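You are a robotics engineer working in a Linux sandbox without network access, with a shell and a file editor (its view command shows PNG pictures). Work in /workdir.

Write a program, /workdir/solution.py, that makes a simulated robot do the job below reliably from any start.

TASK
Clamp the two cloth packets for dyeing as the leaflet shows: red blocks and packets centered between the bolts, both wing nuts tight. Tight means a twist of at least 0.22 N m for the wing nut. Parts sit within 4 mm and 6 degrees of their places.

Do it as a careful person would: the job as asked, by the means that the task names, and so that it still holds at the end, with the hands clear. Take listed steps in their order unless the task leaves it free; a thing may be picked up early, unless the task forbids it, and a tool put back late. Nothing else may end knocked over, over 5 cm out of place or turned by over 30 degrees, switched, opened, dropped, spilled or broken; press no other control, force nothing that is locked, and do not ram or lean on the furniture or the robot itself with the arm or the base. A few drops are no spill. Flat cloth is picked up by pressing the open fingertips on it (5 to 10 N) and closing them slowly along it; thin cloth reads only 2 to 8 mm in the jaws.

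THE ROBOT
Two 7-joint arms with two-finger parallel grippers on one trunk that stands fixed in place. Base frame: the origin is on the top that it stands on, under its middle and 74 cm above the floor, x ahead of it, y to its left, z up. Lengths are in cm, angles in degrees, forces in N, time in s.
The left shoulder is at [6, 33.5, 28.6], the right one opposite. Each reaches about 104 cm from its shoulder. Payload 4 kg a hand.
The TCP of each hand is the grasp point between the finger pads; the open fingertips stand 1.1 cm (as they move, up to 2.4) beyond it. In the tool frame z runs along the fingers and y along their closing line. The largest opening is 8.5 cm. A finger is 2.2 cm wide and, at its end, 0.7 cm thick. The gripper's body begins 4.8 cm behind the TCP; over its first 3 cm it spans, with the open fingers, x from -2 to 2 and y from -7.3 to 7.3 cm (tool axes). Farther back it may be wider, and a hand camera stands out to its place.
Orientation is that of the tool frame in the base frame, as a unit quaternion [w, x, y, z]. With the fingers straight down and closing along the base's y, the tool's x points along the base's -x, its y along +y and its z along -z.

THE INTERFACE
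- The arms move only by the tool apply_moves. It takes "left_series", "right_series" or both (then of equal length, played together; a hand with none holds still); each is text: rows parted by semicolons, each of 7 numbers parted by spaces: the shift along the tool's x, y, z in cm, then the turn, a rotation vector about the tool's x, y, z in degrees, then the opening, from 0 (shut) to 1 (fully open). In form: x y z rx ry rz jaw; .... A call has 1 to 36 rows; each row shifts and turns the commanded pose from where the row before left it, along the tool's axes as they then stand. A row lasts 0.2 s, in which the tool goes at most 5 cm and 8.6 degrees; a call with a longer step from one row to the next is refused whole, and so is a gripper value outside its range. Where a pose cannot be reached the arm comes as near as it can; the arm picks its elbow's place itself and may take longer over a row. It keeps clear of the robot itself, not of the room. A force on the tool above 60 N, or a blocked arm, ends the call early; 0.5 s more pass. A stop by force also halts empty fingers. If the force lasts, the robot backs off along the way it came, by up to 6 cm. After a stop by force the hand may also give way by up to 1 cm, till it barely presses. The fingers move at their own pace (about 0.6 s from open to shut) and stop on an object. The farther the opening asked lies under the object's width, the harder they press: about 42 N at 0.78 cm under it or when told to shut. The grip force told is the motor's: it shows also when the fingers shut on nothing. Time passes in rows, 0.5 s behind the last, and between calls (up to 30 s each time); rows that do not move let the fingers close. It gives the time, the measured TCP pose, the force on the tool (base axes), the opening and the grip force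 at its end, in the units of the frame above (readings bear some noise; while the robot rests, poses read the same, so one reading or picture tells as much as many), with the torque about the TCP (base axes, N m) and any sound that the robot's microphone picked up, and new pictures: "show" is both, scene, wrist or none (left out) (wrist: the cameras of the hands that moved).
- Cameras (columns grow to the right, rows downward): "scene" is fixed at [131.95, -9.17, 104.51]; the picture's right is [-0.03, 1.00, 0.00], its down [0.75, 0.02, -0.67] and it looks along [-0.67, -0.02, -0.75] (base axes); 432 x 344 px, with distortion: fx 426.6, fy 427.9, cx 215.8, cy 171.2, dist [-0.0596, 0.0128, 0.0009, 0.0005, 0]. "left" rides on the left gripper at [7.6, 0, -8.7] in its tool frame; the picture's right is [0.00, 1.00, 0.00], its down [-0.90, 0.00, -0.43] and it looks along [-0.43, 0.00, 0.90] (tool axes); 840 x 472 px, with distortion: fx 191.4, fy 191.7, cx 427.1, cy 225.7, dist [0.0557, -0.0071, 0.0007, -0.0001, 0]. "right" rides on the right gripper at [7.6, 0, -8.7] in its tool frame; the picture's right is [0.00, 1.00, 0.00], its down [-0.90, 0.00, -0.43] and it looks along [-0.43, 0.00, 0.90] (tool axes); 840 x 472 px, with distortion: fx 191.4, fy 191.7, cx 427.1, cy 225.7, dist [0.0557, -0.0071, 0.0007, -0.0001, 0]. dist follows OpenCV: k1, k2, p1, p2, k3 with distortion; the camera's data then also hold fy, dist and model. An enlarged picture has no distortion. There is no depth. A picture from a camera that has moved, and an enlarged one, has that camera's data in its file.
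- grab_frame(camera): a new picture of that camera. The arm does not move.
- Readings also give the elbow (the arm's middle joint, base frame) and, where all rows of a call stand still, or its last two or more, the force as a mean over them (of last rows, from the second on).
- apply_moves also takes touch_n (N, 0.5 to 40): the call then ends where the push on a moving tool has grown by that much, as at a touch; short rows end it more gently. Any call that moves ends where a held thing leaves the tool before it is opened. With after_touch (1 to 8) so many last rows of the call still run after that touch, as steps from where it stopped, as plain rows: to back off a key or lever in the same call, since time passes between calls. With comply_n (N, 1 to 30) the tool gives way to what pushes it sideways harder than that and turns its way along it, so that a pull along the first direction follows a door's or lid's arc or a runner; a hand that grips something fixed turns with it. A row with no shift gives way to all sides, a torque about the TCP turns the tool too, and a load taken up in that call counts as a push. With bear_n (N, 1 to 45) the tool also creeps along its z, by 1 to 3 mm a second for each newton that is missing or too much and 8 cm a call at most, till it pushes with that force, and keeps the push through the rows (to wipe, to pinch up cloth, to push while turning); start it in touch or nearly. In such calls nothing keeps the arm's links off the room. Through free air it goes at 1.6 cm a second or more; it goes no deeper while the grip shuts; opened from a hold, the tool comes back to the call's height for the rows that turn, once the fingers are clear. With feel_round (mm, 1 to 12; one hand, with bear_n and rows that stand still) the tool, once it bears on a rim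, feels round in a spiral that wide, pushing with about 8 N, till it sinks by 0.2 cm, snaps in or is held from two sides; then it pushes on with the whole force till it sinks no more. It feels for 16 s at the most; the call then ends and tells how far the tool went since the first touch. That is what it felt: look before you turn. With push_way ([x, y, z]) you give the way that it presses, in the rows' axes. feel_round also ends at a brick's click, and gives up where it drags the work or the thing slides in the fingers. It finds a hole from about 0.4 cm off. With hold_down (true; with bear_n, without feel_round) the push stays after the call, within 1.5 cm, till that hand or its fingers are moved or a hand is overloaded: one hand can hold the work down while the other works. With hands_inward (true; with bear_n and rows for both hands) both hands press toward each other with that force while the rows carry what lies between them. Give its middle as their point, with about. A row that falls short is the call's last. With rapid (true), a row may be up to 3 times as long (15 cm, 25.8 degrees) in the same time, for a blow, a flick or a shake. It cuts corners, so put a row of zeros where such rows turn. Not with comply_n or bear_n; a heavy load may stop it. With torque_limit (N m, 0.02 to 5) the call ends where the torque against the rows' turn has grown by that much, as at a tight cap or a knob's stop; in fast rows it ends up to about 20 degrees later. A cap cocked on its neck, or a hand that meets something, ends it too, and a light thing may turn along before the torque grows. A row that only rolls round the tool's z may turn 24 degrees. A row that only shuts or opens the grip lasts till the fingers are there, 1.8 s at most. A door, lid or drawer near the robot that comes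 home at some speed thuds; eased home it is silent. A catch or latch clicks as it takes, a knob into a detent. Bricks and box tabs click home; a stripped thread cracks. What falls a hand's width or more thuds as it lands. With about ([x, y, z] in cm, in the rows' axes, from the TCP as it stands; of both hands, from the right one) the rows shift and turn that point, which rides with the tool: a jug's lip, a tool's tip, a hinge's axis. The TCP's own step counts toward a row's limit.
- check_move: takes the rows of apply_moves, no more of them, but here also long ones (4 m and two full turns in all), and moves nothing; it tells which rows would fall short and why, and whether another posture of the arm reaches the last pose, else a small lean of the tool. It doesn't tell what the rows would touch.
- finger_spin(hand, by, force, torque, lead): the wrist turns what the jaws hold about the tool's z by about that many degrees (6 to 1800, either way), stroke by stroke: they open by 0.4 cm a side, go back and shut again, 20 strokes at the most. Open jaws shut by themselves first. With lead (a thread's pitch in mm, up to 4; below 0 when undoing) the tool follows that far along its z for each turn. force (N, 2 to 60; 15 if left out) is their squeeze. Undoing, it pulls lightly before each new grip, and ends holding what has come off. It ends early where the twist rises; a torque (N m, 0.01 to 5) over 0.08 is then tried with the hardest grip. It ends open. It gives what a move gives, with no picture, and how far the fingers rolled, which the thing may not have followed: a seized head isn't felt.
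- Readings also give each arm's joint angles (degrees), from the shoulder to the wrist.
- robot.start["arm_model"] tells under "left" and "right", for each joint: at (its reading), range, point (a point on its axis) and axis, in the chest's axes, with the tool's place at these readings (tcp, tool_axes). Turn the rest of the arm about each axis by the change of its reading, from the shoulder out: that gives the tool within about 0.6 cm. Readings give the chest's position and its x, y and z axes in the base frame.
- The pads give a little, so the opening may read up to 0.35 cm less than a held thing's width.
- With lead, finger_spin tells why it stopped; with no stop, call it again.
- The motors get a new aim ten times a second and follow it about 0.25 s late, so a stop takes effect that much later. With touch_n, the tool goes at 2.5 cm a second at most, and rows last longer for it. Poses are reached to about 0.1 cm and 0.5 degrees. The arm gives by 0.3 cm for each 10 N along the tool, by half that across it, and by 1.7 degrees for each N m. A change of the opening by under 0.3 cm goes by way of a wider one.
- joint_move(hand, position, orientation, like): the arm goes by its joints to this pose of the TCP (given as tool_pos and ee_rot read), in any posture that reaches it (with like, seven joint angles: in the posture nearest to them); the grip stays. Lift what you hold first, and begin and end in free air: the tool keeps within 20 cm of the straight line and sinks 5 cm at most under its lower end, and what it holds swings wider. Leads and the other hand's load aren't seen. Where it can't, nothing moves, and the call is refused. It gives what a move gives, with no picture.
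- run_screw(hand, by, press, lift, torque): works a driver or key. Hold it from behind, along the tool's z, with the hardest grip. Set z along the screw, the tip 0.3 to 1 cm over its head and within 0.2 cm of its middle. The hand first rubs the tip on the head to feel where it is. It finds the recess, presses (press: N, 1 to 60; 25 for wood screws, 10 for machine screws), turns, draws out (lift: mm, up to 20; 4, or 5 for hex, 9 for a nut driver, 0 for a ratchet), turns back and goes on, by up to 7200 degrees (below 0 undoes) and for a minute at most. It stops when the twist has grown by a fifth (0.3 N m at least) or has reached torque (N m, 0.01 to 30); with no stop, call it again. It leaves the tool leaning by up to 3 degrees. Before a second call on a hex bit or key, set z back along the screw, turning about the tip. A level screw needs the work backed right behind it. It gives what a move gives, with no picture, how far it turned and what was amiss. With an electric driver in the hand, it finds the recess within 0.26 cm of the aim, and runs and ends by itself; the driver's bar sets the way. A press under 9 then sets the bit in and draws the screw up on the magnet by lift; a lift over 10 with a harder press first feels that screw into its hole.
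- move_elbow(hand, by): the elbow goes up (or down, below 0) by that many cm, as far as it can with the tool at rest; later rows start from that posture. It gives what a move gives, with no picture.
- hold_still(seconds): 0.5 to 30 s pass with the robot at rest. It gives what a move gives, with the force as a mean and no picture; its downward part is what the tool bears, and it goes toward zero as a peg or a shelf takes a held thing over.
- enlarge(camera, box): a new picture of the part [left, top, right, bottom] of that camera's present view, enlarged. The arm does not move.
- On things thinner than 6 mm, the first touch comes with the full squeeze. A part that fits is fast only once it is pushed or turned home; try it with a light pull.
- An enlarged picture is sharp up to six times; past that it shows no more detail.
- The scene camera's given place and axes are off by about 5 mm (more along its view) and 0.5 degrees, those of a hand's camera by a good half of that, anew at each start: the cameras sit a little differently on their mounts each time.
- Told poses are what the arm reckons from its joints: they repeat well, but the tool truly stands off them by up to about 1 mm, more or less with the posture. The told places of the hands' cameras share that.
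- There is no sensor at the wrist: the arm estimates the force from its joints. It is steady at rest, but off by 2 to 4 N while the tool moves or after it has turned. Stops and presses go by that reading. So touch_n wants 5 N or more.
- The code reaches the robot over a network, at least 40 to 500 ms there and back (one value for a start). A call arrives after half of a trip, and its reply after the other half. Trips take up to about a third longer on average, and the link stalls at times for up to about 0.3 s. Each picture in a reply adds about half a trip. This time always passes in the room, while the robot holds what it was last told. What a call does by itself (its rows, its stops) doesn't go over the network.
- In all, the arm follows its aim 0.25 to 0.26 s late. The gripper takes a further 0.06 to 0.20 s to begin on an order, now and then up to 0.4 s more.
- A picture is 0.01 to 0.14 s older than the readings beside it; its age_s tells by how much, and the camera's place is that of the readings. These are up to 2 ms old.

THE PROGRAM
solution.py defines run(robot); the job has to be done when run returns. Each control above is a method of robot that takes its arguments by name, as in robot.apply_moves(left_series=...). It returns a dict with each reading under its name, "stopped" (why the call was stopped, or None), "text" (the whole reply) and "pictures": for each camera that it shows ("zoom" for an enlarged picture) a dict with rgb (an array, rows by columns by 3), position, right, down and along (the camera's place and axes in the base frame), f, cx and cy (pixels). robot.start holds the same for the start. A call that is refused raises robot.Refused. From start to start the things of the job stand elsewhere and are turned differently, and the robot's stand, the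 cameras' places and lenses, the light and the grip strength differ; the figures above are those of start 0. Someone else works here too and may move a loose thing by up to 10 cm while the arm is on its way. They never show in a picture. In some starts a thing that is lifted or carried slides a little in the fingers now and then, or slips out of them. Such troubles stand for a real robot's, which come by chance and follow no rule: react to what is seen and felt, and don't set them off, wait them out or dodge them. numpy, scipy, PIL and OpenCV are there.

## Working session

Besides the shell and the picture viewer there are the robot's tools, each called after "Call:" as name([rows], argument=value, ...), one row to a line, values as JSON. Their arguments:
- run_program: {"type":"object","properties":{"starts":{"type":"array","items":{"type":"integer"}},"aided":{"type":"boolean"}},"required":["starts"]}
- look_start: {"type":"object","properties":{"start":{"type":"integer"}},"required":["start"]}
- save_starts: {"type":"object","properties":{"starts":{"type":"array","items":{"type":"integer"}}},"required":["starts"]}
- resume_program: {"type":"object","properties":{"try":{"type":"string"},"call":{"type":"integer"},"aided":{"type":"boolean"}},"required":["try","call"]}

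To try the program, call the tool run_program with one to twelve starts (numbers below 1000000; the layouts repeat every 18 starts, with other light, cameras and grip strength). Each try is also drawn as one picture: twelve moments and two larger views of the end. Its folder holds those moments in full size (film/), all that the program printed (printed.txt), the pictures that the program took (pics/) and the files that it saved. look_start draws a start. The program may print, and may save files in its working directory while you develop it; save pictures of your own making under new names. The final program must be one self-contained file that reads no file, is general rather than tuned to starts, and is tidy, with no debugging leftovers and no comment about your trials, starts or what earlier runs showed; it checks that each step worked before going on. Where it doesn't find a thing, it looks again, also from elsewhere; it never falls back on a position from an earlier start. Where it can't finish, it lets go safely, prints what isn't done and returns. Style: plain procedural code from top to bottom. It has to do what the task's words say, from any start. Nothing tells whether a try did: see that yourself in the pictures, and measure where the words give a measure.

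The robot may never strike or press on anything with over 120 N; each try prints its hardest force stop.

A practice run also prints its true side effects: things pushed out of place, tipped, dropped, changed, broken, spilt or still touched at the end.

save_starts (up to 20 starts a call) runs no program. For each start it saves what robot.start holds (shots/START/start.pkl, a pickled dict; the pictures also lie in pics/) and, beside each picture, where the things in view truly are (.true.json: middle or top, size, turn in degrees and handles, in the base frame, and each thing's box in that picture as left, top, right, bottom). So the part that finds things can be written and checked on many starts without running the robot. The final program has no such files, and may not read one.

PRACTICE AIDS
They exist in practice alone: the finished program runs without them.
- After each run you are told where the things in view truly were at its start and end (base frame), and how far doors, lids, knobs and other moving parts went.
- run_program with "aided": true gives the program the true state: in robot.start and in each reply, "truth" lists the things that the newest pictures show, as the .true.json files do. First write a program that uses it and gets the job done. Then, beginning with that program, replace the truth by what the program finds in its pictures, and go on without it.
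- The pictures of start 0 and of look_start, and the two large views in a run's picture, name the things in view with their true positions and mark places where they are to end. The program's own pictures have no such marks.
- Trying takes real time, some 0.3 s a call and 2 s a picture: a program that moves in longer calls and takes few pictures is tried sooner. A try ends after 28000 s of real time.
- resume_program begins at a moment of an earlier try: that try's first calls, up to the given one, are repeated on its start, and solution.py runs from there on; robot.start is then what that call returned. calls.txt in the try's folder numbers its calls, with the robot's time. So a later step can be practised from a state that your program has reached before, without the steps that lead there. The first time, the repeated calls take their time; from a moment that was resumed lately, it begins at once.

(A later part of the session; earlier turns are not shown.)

Call:
run_program(starts=[600,601,602,603,604,605,606,607], aided=true)

```text
start 600: the program ran to its end; ended at 353 s after 215 calls; force stops 0; side effects: none; picture: runs/045_start600/film.png
truly, at the start (base frame, cm): resist block middle [42.1, -19.5, 1.8], turned 45.0 degrees; cloth packet middle [27.2, -10.3, 1.9], turned 48.0 degrees; cloth packet middle [33.2, -16.3, 1.9], turned 41.0 degrees; resist block middle [35.7, -24.8, 1.8], turned 163.0 degrees; clamp bar middle [60.7, -3.3, 1.9], turned 7.0 degrees; steel washer middle [69.7, 8.1, 2.0], turned 45.0 degrees; steel washer middle [64.0, 13.8, 2.0], turned 45.0 degrees; wing nut middle [75.3, 13.8, 2.2], turned 65.0 degrees; wing nut middle [69.7, 19.4, 2.2], turned 85.0 degrees; clamp leaflet middle [26.9, 22.6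, 13.3], turned 44.0 degrees; clamp base middle [47.0, 2.5, 6.4], turned 45.0 degrees; project board middle [49.9, -0.4, 1.0], turned 45.0 degrees
truly, at the end (base frame, cm): resist block middle [47.1, 2.5, 4.0], turned 75.0 degrees; cloth packet middle [47.0, 2.5, 5.4], turned 45.0 degrees; cloth packet middle [52.3, -5.0, 3.5], turned 47.0 degrees; resist block middle [35.7, -24.8, 1.8], turned 163.0 degrees; clamp bar middle [60.7, -3.3, 1.9], turned 7.0 degrees; steel washer middle [69.7, 8.1, 2.0], turned 45.0 degrees; steel washer middle [64.0, 13.8, 2.0], turned 45.0 degrees; wing nut middle [75.3, 13.8, 2.2], turned 65.0 degrees; wing nut middle [69.7, 19.4, 2.2], turned 85.0 degrees; clamp leaflet middle [26.9, 22.6, 13.3], turned 44.0 degrees; yellow t-shirt middle [77.6, 52.6, 3.2], its own corners (two of the hem, then the upper outer ends) [[83.5, 47.3, 0.1], [77.8, 51.8, 0.1], [81.1, 63.0, 0.1], [76.1, 43.3, 0.1]], the middle of its top edge [73.3, 60.1, 0.5], 20% lying open; yarn cake middle [51.3, 76.0, 3.0], turned 18.0 degrees
DROP block from (-0.0 0.0 5.3) to (0.0 -0.0 z4.0 y30 t0)
DROP white packet from (-0.0 10.5 4.8) to (-0.0 10.5 z1.9 y1 t0)
DROP yellow packet from (-5.1 -8.9 4.8) to (-5.2 -9.0 z3.2 y-2 t14)
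  yellow packet is no longer where it was
 push yellow packet (-5.2 -9.1 z3.2 y-2 t14) -> (-1.6 -9.0 z3.5 y2 t0) by 3
  fingers met something behind the yellow packet
  yellow packet is no longer where it was
  fingers met something behind the yellow packet
  yellow packet is no longer where it was
  fingers met something behind the yellow packet
  yellow packet is no longer where it was
  fingers met something behind the yellow packet
  yellow packet is no longer where it was
  fingers met something behind the yellow packet
  yellow packet is no longer where it was
Gave up: the yellow packet could not be put in its place. No

start 601: the program ran to its end; ended at 367 s after 182 calls; force stops 0; side effects: none; picture: runs/045_start601/film.png
truly, at the start (base frame, cm): resist block middle [63.5, -24.0, 1.8], turned 90.0 degrees; cloth packet middle [46.5, -28.0, 1.9], turned 93.0 degrees; cloth packet middle [55.0, -28.0, 1.9], turned 86.0 degrees; resist block middle [64.9, -31.3, 1.8], turned -72.0 degrees; clamp bar middle [60.6, -4.2, 1.9], turned -88.0 degrees; steel washer middle [63.5, 15.0, 2.0], turned 90.0 degrees; steel washer middle [55.5, 15.0, 2.0], turned 90.0 degrees; wing nut middle [62.7, 22.2, 2.2], turned 78.0 degrees; wing nut middle [56.7, 21.5, 2.2], turned 38.0 degrees; clamp leaflet middle [22.9, 1.4, 13.3], turned 85.0 degrees; clamp base middle [51.5, -5.0, 6.4], turned 90.0 degrees; project board middle [55.5, -5.0, 1.0], turned 90.0 degrees; yellow t-shirt middle [37.7, 52.1, 3.2], its own corners (two of the hem, then the upper outer ends) [[45.6, 52.5, 0.1], [38.4, 51.7, 0.1], [32.8, 61.9, 0.1], [43.2, 44.4, 0.1]], the middle of its top edge [29.3, 54.3, 0.5], 20% lying open
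truly, at the end (base frame, cm): cloth packet middle [48.8, -4.9, 5.4], turned 88.0 degrees; cloth packet middle [55.6, -7.6, 3.5], turned 88.0 degrees; resist block middle [64.9, -31.3, 1.8], turned -72.0 degrees; clamp bar middle [56.4, -4.1, 1.9], turned -95.0 degrees; steel washer middle [63.5, 15.0, 2.0], turned 90.0 degrees; steel washer middle [55.5, 15.0, 2.0], turned 90.0 degrees; wing nut middle [62.7, 22.2, 2.2], turned 77.0 degrees; wing nut middle [56.7, 21.5, 2.2], turned 38.0 degrees; yellow t-shirt middle [37.9, 51.8, 2.6], its own corners (two of the hem, then the upper outer ends) [[45.6, 52.5, 0.1], [38.1, 52.6, 0.1], [32.8, 61.9, 0.1], [43.2, 44.3, 0.1]], the middle of its top edge [29.2, 54.3, 0.5], 21% lying open
DROP block from (0.0 0.0 5.3) to (-0.1 -0.1 z4.0 y75 t0)
DROP white packet from (-0.0 10.5 6.6) to (0.0 10.5 z1.9 y0 t0)
DROP yellow packet from (-2.6 -9.7 4.8) to (-2.6 -9.7 z3.5 y0 t0)
  yellow packet is no longer where it was
 push yellow packet (-2.5 -9.8 z3.5 y0 t0) -> (-2.6 -7.0 z3.5 y0 t0) by 3
 push yellow packet (-2.6 -7.0 z3.5 y0 t0) -> (-2.5 -4.1 z3.5 y-2 t0) by 3
  fingers met something beside the yellow packet
Gave up: no yellow packet is to be found. Not done: yellow p

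start 602: the program ran to its end; ended at 688 s after 409 calls; force stops 0; side effects: none; picture: runs/045_start602/film.png
truly, at the start (base frame, cm): resist block middle [64.5, -22.2, 1.8], turned -144.0 degrees; cloth packet middle [46.5, -28.0, 1.9], turned 93.0 degrees; cloth packet middle [55.0, -28.0, 1.9], turned 86.0 degrees; resist block middle [64.0, -32.5, 1.8], turned 90.0 degrees; clamp bar middle [72.6, 3.7, 1.7], turned -91.0 degrees; steel washer middle [63.5, 15.0, 2.0], turned 90.0 degrees; steel washer middle [55.5, 15.0, 2.0], turned 90.0 degrees; wing nut middle [63.4, 21.1, 2.2], turned 61.0 degrees; wing nut middle [55.5, 23.0, 2.2], turned 130.0 degrees; clamp base middle [51.5, -5.0, 6.4], turned 90.0 degrees; clamp leaflet middle [23.3, -2.9, 13.3], turned 83.0 degrees; project board middle [55.5, -5.0, 1.0], turned 90.0 degrees
truly, at the end (base frame, cm): cloth packet middle [51.6, -5.2, 5.4], turned 89.0 degrees; cloth packet middle [51.6, -5.2, 7.0], turned 89.0 degrees; resist block middle [51.5, -5.2, 8.4], turned -120.0 degrees; clamp bar middle [62.1, -5.0, 1.9], turned -90.0 degrees; steel washer middle [51.7, 2.6, 3.6], turned -95.0 degrees; wing nut middle [63.4, 21.1, 2.2], turned 61.0 degrees; wing nut middle [55.5, 23.0, 2.2], turned 130.0 degrees; yellow t-shirt middle [37.7, 52.1, 3.2], its own corners (two of the hem, then the upper outer ends) [[45.6, 52.5, 0.1], [38.4, 51.7, 0.1], [32.8, 61.9, 0.1], [43.2, 44.4, 0.1]], the middle of its top edge [29.3, 54.3, 0.5], 20% lying open
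DROP block from (0.0 -2.6 5.4) to (-0.1 -2.7 z4.0 y17 t0)
DROP white packet from (-0.0 -0.0 6.6) to (0.1 -0.0 z5.4 y-0 t0)
DROP yellow packet from (-10.3 -7.4 4.9) to (-10.1 -7.4 z1.9 y-2 t0)
  fingers met something beside the yellow packet
 push yellow packet (-10.1 -7.4 z1.9 y-2 t0) -> (-22.3 -7.0 z1.9 y-2 t0) by 12
DROP block from (0.0 -10.4 7.3) to (0.1 -10.5 z1.8 y90 t0)
DROP bar from (0.0 -10.6 4.9) to (0.0 -10.5 z1.9 y-0 t0)
DROP washer from (8.4 -7.7 13.0) to (10.7 -5.8 z1.2 y48 t180)
  washer is no longer where it was
  washer does not go down to its place
  washer is no longer where it was
  fingers did not close well on the washer
  washer is no longer where it was
  fingers did not close well on the washer
  washer does not come free
Gave up: no washer is to be found. Not done: washer, washer,

start 603: the program ran to its end; ended at 578 s after 374 calls; force stops 0; side effects: none; picture: runs/045_start603/film.png
truly, at the start (base frame, cm): resist block middle [41.1, -20.6, 1.8], turned 45.0 degrees; cloth packet middle [27.2, -10.3, 1.9], turned 48.0 degrees; cloth packet middle [33.2, -16.3, 1.9], turned 41.0 degrees; resist block middle [36.4, -25.8, 1.8], turned 45.0 degrees; clamp bar middle [77.9, 8.6, 1.9], turned -133.0 degrees; steel washer middle [69.7, 8.1, 2.0], turned 45.0 degrees; steel washer middle [64.0, 13.8, 2.0], turned 45.0 degrees; wing nut middle [75.3, 13.8, 2.2], turned 65.0 degrees; wing nut middle [68.9, 17.7, 2.2], turned -154.0 degrees; clamp base middle [47.0, 2.5, 6.4], turned 45.0 degrees; project board middle [49.9, -0.4, 1.0], turned 45.0 degrees; clamp leaflet middle [24.1, 14.6, 13.3], turned 47.0 degrees
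truly, at the end (base frame, cm): resist block middle [47.0, 2.5, 8.4], turned 86.0 degrees; cloth packet middle [47.1, 2.5, 5.4], turned 45.0 degrees; cloth packet middle [47.0, 2.5, 7.0], turned 45.0 degrees; resist block middle [47.1, 2.5, 3.9], turned 90.0 degrees; clamp bar middle [55.3, -4.8, 1.9], turned -143.0 degrees; steel washer middle [69.7, 8.1, 2.0], turned 45.0 degrees; steel washer middle [60.1, 0.8, 2.8], turned 61.0 degrees; wing nut middle [75.3, 13.8, 2.2], turned 65.0 degrees; wing nut middle [69.0, 17.7, 2.2], turned -154.0 degrees; yellow t-shirt middle [77.6, 52.6, 3.2], its own corners (two of the hem, then the upper outer ends) [[83.5, 47.3, 0.1], [77.8, 51.8, 0.1], [81.1, 63.0, 0.1], [76.1, 43.3, 0.1]], the middle of its top edge [73.3, 60.1, 0.5], 20% lying open; yarn cake middle [51.3, 76.0, 3.0], turned 18.0 degrees
DROP block from (-0.0 -10.5 4.9) to (0.0 -10.5 z1.8 y30 t0)
DROP white packet from (-11.5 7.8 4.8) to (-11.5 7.7 z1.9 y2 t0)
  fingers met something beside the white packet
 push white packet (-11.5 7.7 z1.9 y2 t0) -> (-23.6 7.3 z1.9 y3 t0) by 12
DROP yellow packet from (-0.0 -10.5 6.5) to (0.0 -10.5 z1.9 y1 t0)
DROP block from (-2.9 -10.7 4.9) to (-2.9 -10.8 z1.8 y26 t0)
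DROP bar from (0.0 -3.9 13.0) to (0.8 -11.1 z1.9 y-8 t180)
DROP washer from (8.0 -10.5 10.3) to (8.1 -10.5 z2.8 y16 t0)
  washer is no longer where it was
  fingers met something beside the washer
Gave up: the washer could not be put in its place. Not done:

start 604: the program ran to its end; ended at 569 s after 305 calls; force stops 0; side effects: none; picture: runs/045_start604/film.png
truly, at the start (base frame, cm): resist block middle [63.5, -24.0, 1.8], turned 90.0 degrees; cloth packet middle [45.4, -27.3, 1.9], turned -75.0 degrees; cloth packet middle [55.0, -28.0, 1.9], turned 86.0 degrees; resist block middle [64.0, -32.5, 1.8], turned 90.0 degrees; clamp bar middle [71.2, -6.5, 1.9], turned -94.0 degrees; steel washer middle [63.5, 15.0, 2.0], turned 90.0 degrees; steel washer middle [55.5, 15.0, 2.0], turned 90.0 degrees; wing nut middle [63.5, 23.0, 2.2], turned 110.0 degrees; wing nut middle [55.5, 23.0, 2.2], turned 130.0 degrees; clamp leaflet middle [25.3, 1.8, 13.3], turned 94.0 degrees; clamp base middle [51.5, -5.0, 6.4], turned 90.0 degrees; project board middle [55.5, -5.0, 1.0], turned 90.0 degrees
truly, at the end (base frame, cm): cloth packet middle [51.6, -5.0, 5.4], turned 90.0 degrees; cloth packet middle [51.6, -4.8, 7.0], turned 90.0 degrees; resist block middle [51.5, -4.9, 8.4], turned -137.0 degrees; clamp bar middle [62.0, -5.1, 1.9], turned -90.0 degrees; steel washer middle [51.6, 3.0, 3.6], turned -52.0 degrees; wing nut middle [63.5, 23.0, 2.2], turned 110.0 degrees; wing nut middle [55.5, 23.0, 2.2], turned 130.0 degrees; yellow t-shirt middle [37.7, 52.1, 3.2], its own corners (two of the hem, then the upper outer ends) [[45.6, 52.6, 0.1], [38.4, 51.7, 0.1], [32.7, 61.9, 0.1], [43.2, 44.4, 0.1]], the middle of its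 top edge [29.3, 54.3, 0.5], 20% lying open
DROP block from (-1.9 -10.6 4.9) to (-2.0 -10.7 z1.8 y67 t0)
DROP white packet from (-7.8 9.0 4.8) to (-8.0 9.1 z2.9 y-56 t15)
DROP yellow packet from (0.0 -10.4 6.5) to (-0.0 -10.4 z1.9 y1 t0)
DROP block from (-10.0 -11.2 4.9) to (-10.0 -11.2 z1.8 y58 t0)
DROP bar from (-0.1 -10.4 4.9) to (-0.2 -10.5 z1.9 y-0 t0)
DROP washer from (5.5 3.1 12.9) to (5.3 7.4 z1.2 y70 t0)
  washer is no longer where it was
  fingers did not close well on the washer
  washer is no longer where it was
Gave up: no washer is to be found. Not done: washer, washer,

start 605: the program ran to its end; ended at 620 s after 390 calls; force stops 0; side effects: none; picture: runs/045_start605/film.png
truly, at the start (base frame, cm): resist block middle [58.5, -19.0, 1.8], turned 90.0 degrees; cloth packet middle [41.5, -23.0, 1.9], turned 93.0 degrees; cloth packet middle [50.0, -23.0, 1.9], turned 86.0 degrees; resist block middle [57.7, -28.9, 1.8], turned -40.0 degrees; clamp bar middle [62.2, 1.3, 1.9], turned -63.0 degrees; steel washer middle [58.5, 20.0, 2.0], turned 90.0 degrees; steel washer middle [50.5, 20.0, 2.0], turned 90.0 degrees; wing nut middle [58.5, 28.0, 2.2], turned 110.0 degrees; wing nut middle [50.5, 28.0, 2.2], turned 130.0 degrees; clamp base middle [46.5, 0.0, 6.4], turned 90.0 degrees; project board middle [50.5, 0.0, 1.0], turned 90.0 degrees; clamp leaflet middle [17.4, -5.1, 13.3], turned 94.0 degrees
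truly, at the end (base frame, cm): resist block middle [47.4, -0.1, 3.9], turned -135.0 degrees; cloth packet middle [47.3, -0.1, 5.4], turned 90.0 degrees; cloth packet middle [47.3, -0.1, 7.0], turned 90.0 degrees; resist block middle [47.2, -0.1, 8.4], turned 52.0 degrees; clamp bar middle [47.3, -0.1, 9.9], turned -90.0 degrees; steel washer middle [47.2, 7.8, 10.8], turned 50.0 degrees; steel washer middle [42.1, -5.1, 2.1], turned 78.0 degrees; wing nut middle [58.5, 28.0, 2.2], turned 110.0 degrees; wing nut middle [50.5, 28.0, 2.2], turned 130.0 degrees; yellow t-shirt middle [32.7, 57.1, 3.2], its own corners (two of the hem, then the upper outer ends) [[40.6, 57.6, 0.1], [33.4, 56.7, 0.1], [27.7, 66.9, 0.1], [38.2, 49.4, 0.1]], the middle of its top edge [24.3, 59.3, 0.5], 20% lying open
DROP block from (0.0 -10.5 5.3) to (0.1 -10.5 z1.8 y75 t0)
DROP white packet from (-0.0 5.2 6.6) to (0.1 6.1 z3.2 y0 t33)
  white packet is no longer where it was
  fingers met something behind the white packet
  white packet is no longer where it was
  fingers met something behind the white packet
  white packet is no longer where it was
 push white packet (0.0 6.5 z3.0 y0 t28) -> (-14.8 6.6 z1.9 y1 t0) by 15
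DROP yellow packet from (-10.2 -7.1 4.9) to (-10.2 -7.1 z1.9 y-2 t0)
  fingers met something beside the yellow packet
 push yellow packet (-10.2 -7.2 z1.9 y-2 t0) -> (-22.3 -6.8 z1.9 y-2 t0) by 12
DROP block from (0.0 0.1 9.7) to (0.1 0.1 z8.4 y-38 t0)
DROP bar from (-0.0 -10.4 10.3) to (0.0 -10.5 z1.9 y0 t0)
DROP washer from (7.9 -10.7 13.1) to (7.9 -10.7 z1.2 y-32 t0)
  washer is no longer where it was
  fingers did not close well on the washer
DROP washer from (-5.2 2.7 13.0) to (-4.9 5.1 z2.1 y-12 t60)
Gave up: no washer is to be found. Not done: washer, nut, nu

start 606: the program ran to its end; ended at 538 s after 302 calls; force stops 0; side effects: none; picture: runs/045_start606/film.png
truly, at the start (base frame, cm): resist block middle [42.1, -19.5, 1.8], turned 45.0 degrees; cloth packet middle [27.2, -10.3, 1.9], turned 48.0 degrees; cloth packet middle [33.2, -16.3, 1.9], turned 41.0 degrees; resist block middle [36.4, -25.8, 1.8], turned 45.0 degrees; clamp bar middle [57.8, -10.2, 1.9], turned -122.0 degrees; steel washer middle [69.7, 8.1, 2.0], turned 45.0 degrees; steel washer middle [64.0, 13.8, 2.0], turned 45.0 degrees; wing nut middle [75.3, 13.8, 2.2], turned 65.0 degrees; wing nut middle [69.7, 19.4, 2.2], turned 85.0 degrees; clamp leaflet middle [27.3, 22.2, 13.3], turned 46.0 degrees; clamp base middle [47.0, 2.5, 6.4], turned 45.0 degrees; project board middle [49.9, -0.4, 1.0], turned 45.0 degrees
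truly, at the end (base frame, cm): resist block middle [47.1, 2.5, 3.9], turned 120.0 degrees; cloth packet middle [47.1, 2.6, 5.4], turned 45.0 degrees; cloth packet middle [47.1, 2.5, 7.0], turned 45.0 degrees; resist block middle [47.1, 2.5, 8.4], turned 120.0 degrees; clamp bar middle [54.2, -4.5, 1.9], turned -132.0 degrees; steel washer middle [49.1, 9.9, 3.4], turned 63.0 degrees; steel washer middle [52.7, 8.1, 3.4], turned 57.0 degrees; wing nut middle [75.3, 13.8, 2.2], turned 65.0 degrees; wing nut middle [69.7, 19.4, 2.2], turned 85.0 degrees; clamp leaflet middle [27.3, 22.2, 13.3], turned 46.0 degrees; yellow t-shirt middle [77.6, 52.6, 3.2], its own corners (two of the hem, then the upper outer ends) [[83.5, 47.3, 0.1], [77.8, 51.8, 0.1], [81.1, 63.0, 0.1], [76.1, 43.3, 0.1]], the middle of its top edge [73.3, 60.1, 0.5], 20% lying open; yarn cake middle [51.3, 76.0, 3.0], turned 18.0 degrees
DROP block from (0.0 -10.5 5.3) to (-0.0 -10.6 z1.8 y30 t0)
DROP white packet from (-5.7 9.1 4.8) to (-5.7 9.1 z1.9 y1 t0)
DROP yellow packet from (0.0 -10.5 8.1) to (0.0 -10.4 z2.7 y-1 t18)
  fingers met something beside the yellow packet
  fingers met something behind the yellow packet
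  fingers met something beside the yellow packet
 push yellow packet (-0.0 -10.6 z1.9 y-1 t0) -> (-12.0 -10.4 z1.9 y-2 t0) by 12
DROP block from (0.0 -10.5 4.8) to (-0.0 -10.5 z1.8 y30 t0)
DROP bar from (-0.1 -4.1 13.0) to (0.1 -10.1 z1.9 y3 t0)
DROP washer from (6.8 3.9 13.0) to (6.7 3.7 z3.4 y18 t0)
  washer is no longer where it was
Gave up: no washer is to be found. Not done: washer, washer,

start 607: the program ran to its end; ended at 551 s after 307 calls; force stops 0; side effects: none; picture: runs/045_start607/film.png
truly, at the start (base frame, cm): resist block middle [42.1, -19.5, 1.8], turned 45.0 degrees; cloth packet middle [27.2, -10.3, 1.9], turned 48.0 degrees; cloth packet middle [33.2, -16.3, 1.9], turned 41.0 degrees; resist block middle [35.8, -27.2, 1.8], turned -11.0 degrees; clamp bar middle [55.3, -12.5, 1.9], turned 22.0 degrees; steel washer middle [69.7, 8.1, 2.0], turned 45.0 degrees; steel washer middle [64.0, 13.8, 2.0], turned 45.0 degrees; wing nut middle [76.0, 14.5, 2.2], turned -100.0 degrees; wing nut middle [69.7, 19.4, 2.2], turned 85.0 degrees; clamp leaflet middle [27.7, 19.1, 13.3], turned 46.0 degrees; clamp base middle [47.0, 2.5, 6.4], turned 45.0 degrees; project board middle [49.9, -0.4, 1.0], turned 45.0 degrees
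truly, at the end (base frame, cm): resist block middle [47.2, 4.5, 3.9], turned 84.0 degrees; cloth packet middle [47.2, 4.3, 5.4], turned 36.0 degrees; cloth packet middle [47.2, 4.4, 7.0], turned 36.0 degrees; resist block middle [46.8, 2.9, 8.4], turned 149.0 degrees; clamp bar middle [46.7, 2.8, 9.9], turned 43.0 degrees; steel washer middle [52.5, 8.3, 10.8], turned 62.0 degrees; wing nut middle [76.0, 14.5, 2.2], turned -100.0 degrees; wing nut middle [69.7, 19.4, 2.2], turned 85.0 degrees; yellow t-shirt middle [77.6, 52.6, 3.2], its own corners (two of the hem, then the upper outer ends) [[83.5, 47.3, 0.1], [77.8, 51.8, 0.1], [81.1, 63.0, 0.1], [76.1, 43.3, 0.1]], the middle of its top edge [73.3, 60.1, 0.5], 20% lying open; clamp leaflet middle [27.7, 19.1, 13.3], turned 46.0 degrees; yarn cake middle [51.3, 76.0, 3.0], turned 18.0 degrees
DROP block from (-0.0 -10.5 5.0) to (0.0 -10.5 z1.8 y30 t0)
DROP white packet from (0.0 -0.0 6.6) to (0.0 -0.1 z5.4 y0 t0)
DROP yellow packet from (0.0 0.0 8.2) to (0.1 0.0 z7.0 y0 t0)
DROP block from (-0.0 -2.6 9.8) to (0.2 0.0 z3.9 y45 t0)
  block is no longer where it was
  fingers met something behind the block
  block is no longer where it was
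  fingers met something behind the block
  block is no longer where it was
 push block (-0.1 -6.3 z2.8 y20 t150) -> (2.7 -6.4 z1.8 y13 t180) by 3
DROP bar from (-0.1 -10.5 4.9) to (-0.0 -10.5 z1.9 y-0 t0)
DROP washer from (6.7 4.0 12.9) to (6.5 3.6 z3.4 y21 t0)
Gave up: no washer is to be found. Not done: washer, nut, nu
```

```bash
cd /workdir && ls && wc -l src/*.py && cat build.sh && cat src/a_base.py
```

```text
__pycache__
build.sh
c11.npy
dev
e.py
ed.py
ev.py
fin.py
hist.py
j2.py
leaf.py
lst.py
lst2.py
mkexp.py
mkexp2.py
mont.py
nl.py
nz.py
pic.py
pics
rp.py
runs
shots
solution.py
src
start0
t.py
t1.py
t10.py
t11.py
t12.py
t13.py
t2.py
t3.py
t4.py
t5.py
t6.py
t7.py
t8.py
t9.py
tl.py
tw.py
view
   306 src/a_base.py
   301 src/b_vision.py
   819 src/c_task.py
    77 src/hooks.py
  1426 src/main.py
  2929 total
#!/bin/bash
cd /workdir; cat src/a_base.py src/b_vision.py src/c_task.py > src/main.py
if [ "$1" = dev ]; then cat src/main.py src/hooks.py $2 > solution.py; else cp src/main.py solution.py; fi
python3 -m py_compile solution.py && python3 -m pyflakes src/main.py 2>/dev/null; wc -l solution.py
"""Clamps two cloth packets for dyeing, in the order that the leaflet shows.

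Lengths are in cm, angles in degrees. A pose is a 4 x 4 matrix in the robot's base frame. A part's
frame lies in the middle of its underside, with x along its length. A step that goes wrong raises
RuntimeError; the hand then lets go, looks for the part anew and tries again.
"""
import itertools

import cv2
import numpy as np
from scipy.ndimage import gaussian_filter1d
from scipy.optimize import least_squares
from scipy.spatial.transform import Rotation

# The kit: colour, length, width and height of each part (of a wing nut: its hub).
KIT = {
    'base': ('wood', 22.0, 9.0, 2.2),
    'block': ('red', 4.55, 4.55, 1.3),
    'white packet': ('white', 10.2, 5.15, 1.6),
    'yellow packet': ('yellow', 10.2, 5.15, 1.6),
    'bar': ('wood', 20.4, 4.0, 1.6),
    'washer': ('white', 2.4, 2.4, 0.2),
    'nut': ('yellow', 1.54, 1.54, 1.1),
    'fallen nut': ('yellow', 2.05, 3.85, 1.5),
}
ROUND = ('block', 'washer', 'nut')
MAT_HALF = np.array([43.0, 16.5])
MAT_TOP, STICK_TOP, BASE_TOP, BAR_TOP, BOLT_TOP = 1.1, 1.9, 3.3, 10.7, 11.8
BOLT_X, BOLT_END_RADIUS, RING_RADIUS = 8.0, 0.31, 2.4
HOLE_RADIUS = {'bar': 0.48, 'washer': 0.44, 'nut': 0.425}
WING = [(0.6, 0.3), (1.7, 0.6), (1.97, 1.75), (1.75, 2.05), (1.15, 2.05), (0.6, 1.15)]
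FLAT_ANGLE = 22.5       # from a nut's wings to the nearest flat of its hub
PITCH = 0.125
LEAN_BEFORE, LEAN_AFTER = 30, 62        # the hand leans one way, then the other, to stand a fallen nut up
NUT_OPENING = 5.4       # lets the fingers pass round the wings
NUT_AJAR = 2.3          # leaves the hub free but still catches the wings
TWIST = 0.42            # N m that a nut must bear, with a margin over what is asked
TWIST_LIMIT = 0.9       # N m at which the turning stops at once

# The leaflet's steps: the part, the height that it rests at, and its bolt (0: between the bolts).
STEPS = [('block', 3.3, 0), ('white packet', 4.6, 0), ('yellow packet', 6.2, 0), ('block', 7.8, 0),
         ('bar', 9.1, 0), ('washer', BAR_TOP, 1), ('washer', BAR_TOP, -1), ('nut', 11.65, 1), ('nut', 11.65, -1)]
UNDER_BAR = STEPS[3]
NUT_STARTED, NUT_LOW = 11.56, 10.94     # a nut's height once the thread has taken it, and over its washer

# Tones as log(red / green) and log(green / blue), counted from the tone of the mat.
TONES = {'mat': (0.02, 0.01), 'white': (0.24, 0.25), 'wood': (0.43, 0.50), 'yellow': (0.35, 0.85),
         'red': (1.05, 0.41)}

HANDS = ('left', 'right')
ARM_REACH, WRIST_TO_TCP, FULL_OPENING = 73.0, 31.0, 8.5
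CAMERA_X, CAMERA_Z = 7.6, -8.7
CRUISE, HIGH = 18.0, 33.0
EASY_POSTURE = [0, 25, 0, 85, 0, 70, 0]
FINGERS_DOWN = np.diag([1.0, -1.0, -1.0, 1.0])

state = {}


# ---------------------------------------------------------------- geometry

def wrap(angle, period=360):
    return (angle + period / 2) % period - period / 2


def shift(x=0.0, y=0.0, z=0.0, rx=0.0, ry=0.0, rz=0.0):
    """The pose made of a shift and a rotation vector."""
    pose = np.eye(4)
    pose[:3, :3] = Rotation.from_rotvec([rx, ry, rz], degrees=True).as_matrix()
    pose[:3, 3] = x, y, z
    return pose


def numbers(pose):
    """The shift and the rotation vector of a pose."""
    return np.r_[pose[:3, 3], Rotation.from_matrix(pose[:3, :3]).as_rotvec(degrees=True)]


def between(first, second):
    """The second pose in the frame of the first."""
    return np.linalg.inv(first) @ second


def transform(pose, points):
    return np.asarray(points) @ pose[:3, :3].T + pose[:3, 3]


def heading(pose):
    return np.degrees(np.arctan2(pose[1, 0], pose[0, 0]))


def tilt(pose):
    return np.degrees(np.arccos(min(1.0, abs(pose[2, 2]))))


def apart(first, second):
    """The distance of two poses over the table."""
    return np.linalg.norm(first[:2, 3] - second[:2, 3])


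def bearing(first, second):
    """The direction from one pose to another."""
    x, y, _ = second[:3, 3] - first[:3, 3]
    return np.degrees(np.arctan2(y, x))


def upright(point, angle=0.0):
    return shift(*point, rz=angle)


def at_height(pose, z):
    return shift(z=z - pose[2, 3]) @ pose


def straightened(pose, z):
    """The tool pose at height z, with the fingers straight down."""
    return upright([*pose[:2, 3], z], heading(pose)) @ FINGERS_DOWN


def on_base(x, z):
    """The pose on the long axis of the clamp's base, x from its middle, at height z."""
    return at_height(state['base'] @ shift(x), z)


def off_mat(points):
    """How far the points lie outside the mat; below 0 on it."""
    return (abs(transform(np.linalg.inv(state['mat']), points)[..., :2]) - MAT_HALF).max(axis=-1)


# ---------------------------------------------------------------- arms

def call(name, **arguments):
    reply = getattr(state['robot'], name)(**arguments)
    state['now'].update(reply)
    return reply


def tool(hand):
    """The measured pose of the TCP."""
    w, x, y, z = state['now'][hand + '_ee_rot']
    return shift(*state['now'][hand + '_tool_pos'], *Rotation.from_quat([x, y, z, w]).as_rotvec(degrees=True))


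def opening(hand):
    return state['now'][hand + '_grip_width']


def tip_depth(width):
    """How far the fingertips stand beyond the TCP at this opening."""
    return np.sqrt(5.7 ** 2 - (width / 2 - 0.55) ** 2) - 3.28


def outward(hand, pose):
    """The direction from the hand's shoulder to the pose."""
    return bearing(upright(state['shoulder'][hand]), pose)


def across(hand, points):
    """How far the arm turns toward the other one to reach these points; far across it meets the trunk."""
    x, y, _ = np.moveaxis(points - state['shoulder'][hand], -1, 0)
    return np.degrees(np.arctan2(-np.sign(state['shoulder'][hand][1]) * y, x))


def swing(hand, pose):
    """How far the camera's side of the hand is turned from outward; the wrist ends near 180."""
    return wrap(heading(pose) - outward(hand, pose))


def spare_reach(hand, pose):
    """How much farther out over the table the arm could bring this tool pose.

    A low wrist gets less reach, for it would lay the upper arm on the leaflet.
    """
    wrist = pose[:3, 3] - WRIST_TO_TCP * pose[:3, 2] - state['shoulder'][hand]
    reach = ARM_REACH - 0.3 * max(0.0, 8 - wrist[2])
    return np.sqrt(max(0.0, reach ** 2 - wrist[2] ** 2)) - np.linalg.norm(wrist[:2])


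def within_reach(hand, pose):
    """The tool pose, drawn toward the shoulder as far as the arm needs it."""
    wrist = pose[:2, 3] - WRIST_TO_TCP * pose[:2, 2] - state['shoulder'][hand][:2]
    return shift(*wrist / np.linalg.norm(wrist) * min(0.0, spare_reach(hand, pose))) @ pose


def play(hand, course, **options):
    """Runs the hand through (pose, opening) pairs, a row each. Returns why it stopped, or None."""
    for first in range(0, len(course), 36):
        aim, rows = state['aim'][hand], []
        for pose, width in course[first:first + 36]:
            row = np.round(numbers(between(aim, pose)), 2)
            aim = aim @ shift(*row)
            rows.append(' '.join('%.2f' % value for value in row) + ' %.3f' % min(1.0, width / FULL_OPENING))
            state['jaw'][hand] = width
        stopped = call('apply_moves', **{hand + '_series': ';'.join(rows)}, **options)['stopped']
        miss = numbers(between(aim, tool(hand)))
        if np.linalg.norm(miss[3:]) > 2:
            aim = tool(hand)
        elif stopped or 'bear_n' in options or np.linalg.norm(miss[:3]) > 0.4:
            aim = aim @ shift(*miss[:3])
        state['aim'][hand] = aim
        if stopped:
            return stopped
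    return None


def line(hand, start, goal, stride):
    """Poses from start to goal, a row apart, on the way round that the wrist allows."""
    joint = state['wrist_way'][hand] * state['now'][hand + '_joint angles'][6]
    begin = swing(hand, start)
    if start is state['aim'][hand]:
        begin = joint + wrap(begin - joint)
    turn = swing(hand, goal) - begin + wrap(outward(hand, goal) - outward(hand, start))
    lean = numbers(between(shift(rz=turn) @ start, goal))[3:]
    way = goal[:3, 3] - start[:3, 3]
    count = int(max(np.linalg.norm(way) / stride, (abs(turn) + np.linalg.norm(lean)) / 8.3)) + 1
    poses = []
    for share in np.arange(1, count + 1) / count:
        pose = shift(rz=turn * share) @ start @ shift(0, 0, 0, *lean * share)
        pose[:3, 3] = start[:3, 3] + way * share
        poses.append(pose)
    return poses


def move(hand, *goals, width=None, stride=4.5):
    """Moves through free air by way of these poses, with a pause at each corner."""
    start, poses = state['aim'][hand], []
    for goal in goals:
        if np.abs(numbers(between(start, goal))).max() > 0.01 or goal is goals[-1]:
            poses += poses[-1:] + line(hand, start, goal, stride)
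            start = goal
    stopped = play(hand, [(pose, state['jaw'][hand] if width is None else width) for pose in poses])
    if stopped:
        raise RuntimeError('a move was stopped: ' + stopped)
    miss = numbers(between(goals[-1], tool(hand)))
    if np.linalg.norm(miss[:3]) > 2 or np.linalg.norm(miss[3:]) > 10:
        raise RuntimeError('a move fell short')


def set_opening(hand, width):
    play(hand, [(state['aim'][hand], width)] * 2)


def settle(hand, goal, tolerance):
    """Nudges the hand, ever more gently, till it measures right over the goal."""
    for gain in 0.8, 0.7, 0.5, 0.5, 0.4, 0.4, 0.3:
        error = goal[:3, 3] - tool(hand)[:3, 3]
        turn = wrap(heading(goal) - heading(tool(hand)))
        if np.hypot(np.linalg.norm(error[:2]), 0.07 * turn) < tolerance:
            return
        aim = state['aim'][hand]
        nudged = shift(rz=gain * turn) @ aim
        nudged[:3, 3] = aim[:3, 3] + gain * error
        move(hand, nudged)
    if apart(goal, tool(hand)) > 0.3:
        raise RuntimeError('the arm does not reach its place')


def lower(hand, depth, force, stride=0.1):
    """Goes straight down by depth (below 0: up), or till the hand meets this force."""
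    aim = state['aim'][hand]
    poses = [shift(z=-z) @ aim for z in np.linspace(0, depth, int(abs(depth) / stride) + 2)[1:]]
    return play(hand, [(pose, state['jaw'][hand]) for pose in poses], touch_n=force)


def way_up(hand, z):
    """The pose over the hand, at height z or higher."""
    aim = state['aim'][hand]
    return within_reach(hand, at_height(aim, max(z, aim[2, 3])))


def wound_up(hand, limit):
    """Whether the shoulder and the upper arm have turned far against each other."""
    joints = state['now'][hand + '_joint angles']
    return max(abs(joints[0]), abs(joints[2])) > limit


def raise_elbow(hand):
    """Lifts an elbow that has sunk to one side, away from the leaflet."""
    if abs(state['now'][hand + '_joint angles'][2]) > 40:
        call('move_elbow', hand=hand, by=15)


def park(hand):
    """Takes the hand up and out to its own side, high enough to pass over the leaflet."""
    x, y, _ = state['shoulder'][hand]
    rest = upright([x + 43, y + np.sign(y) * 12, HIGH], np.sign(y) * 15) @ FINGERS_DOWN
    start = way_up(hand, CRUISE)
    move(hand, start, within_reach(hand, straightened(start, HIGH)), rest)
    if wound_up(hand, 60):
        turn = np.roll(Rotation.from_matrix(rest[:3, :3]).as_quat(), 1)
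        call('joint_move', hand=hand, position=rest[:3, 3].tolist(), orientation=turn.tolist(), like=EASY_POSTURE)
        state['aim'][hand] = tool(hand)
    state['working'].discard(hand)


def travel(hand, goal, width=None):
    """Goes up, across and down to the goal, once the other hand is out of the way."""
    for other in state['working'] - {hand}:
        park(other)
    if wound_up(hand, 120) and not state['held']:
        park(hand)
    state['working'].add(hand)
    start = way_up(hand, CRUISE)
    above = within_reach(hand, at_height(goal, max(start[2, 3], goal[2, 3])))
    move(hand, start, above, within_reach(hand, goal), width=width, stride=3.5 if state['held'] else 4.5)
    raise_elbow(hand)
```

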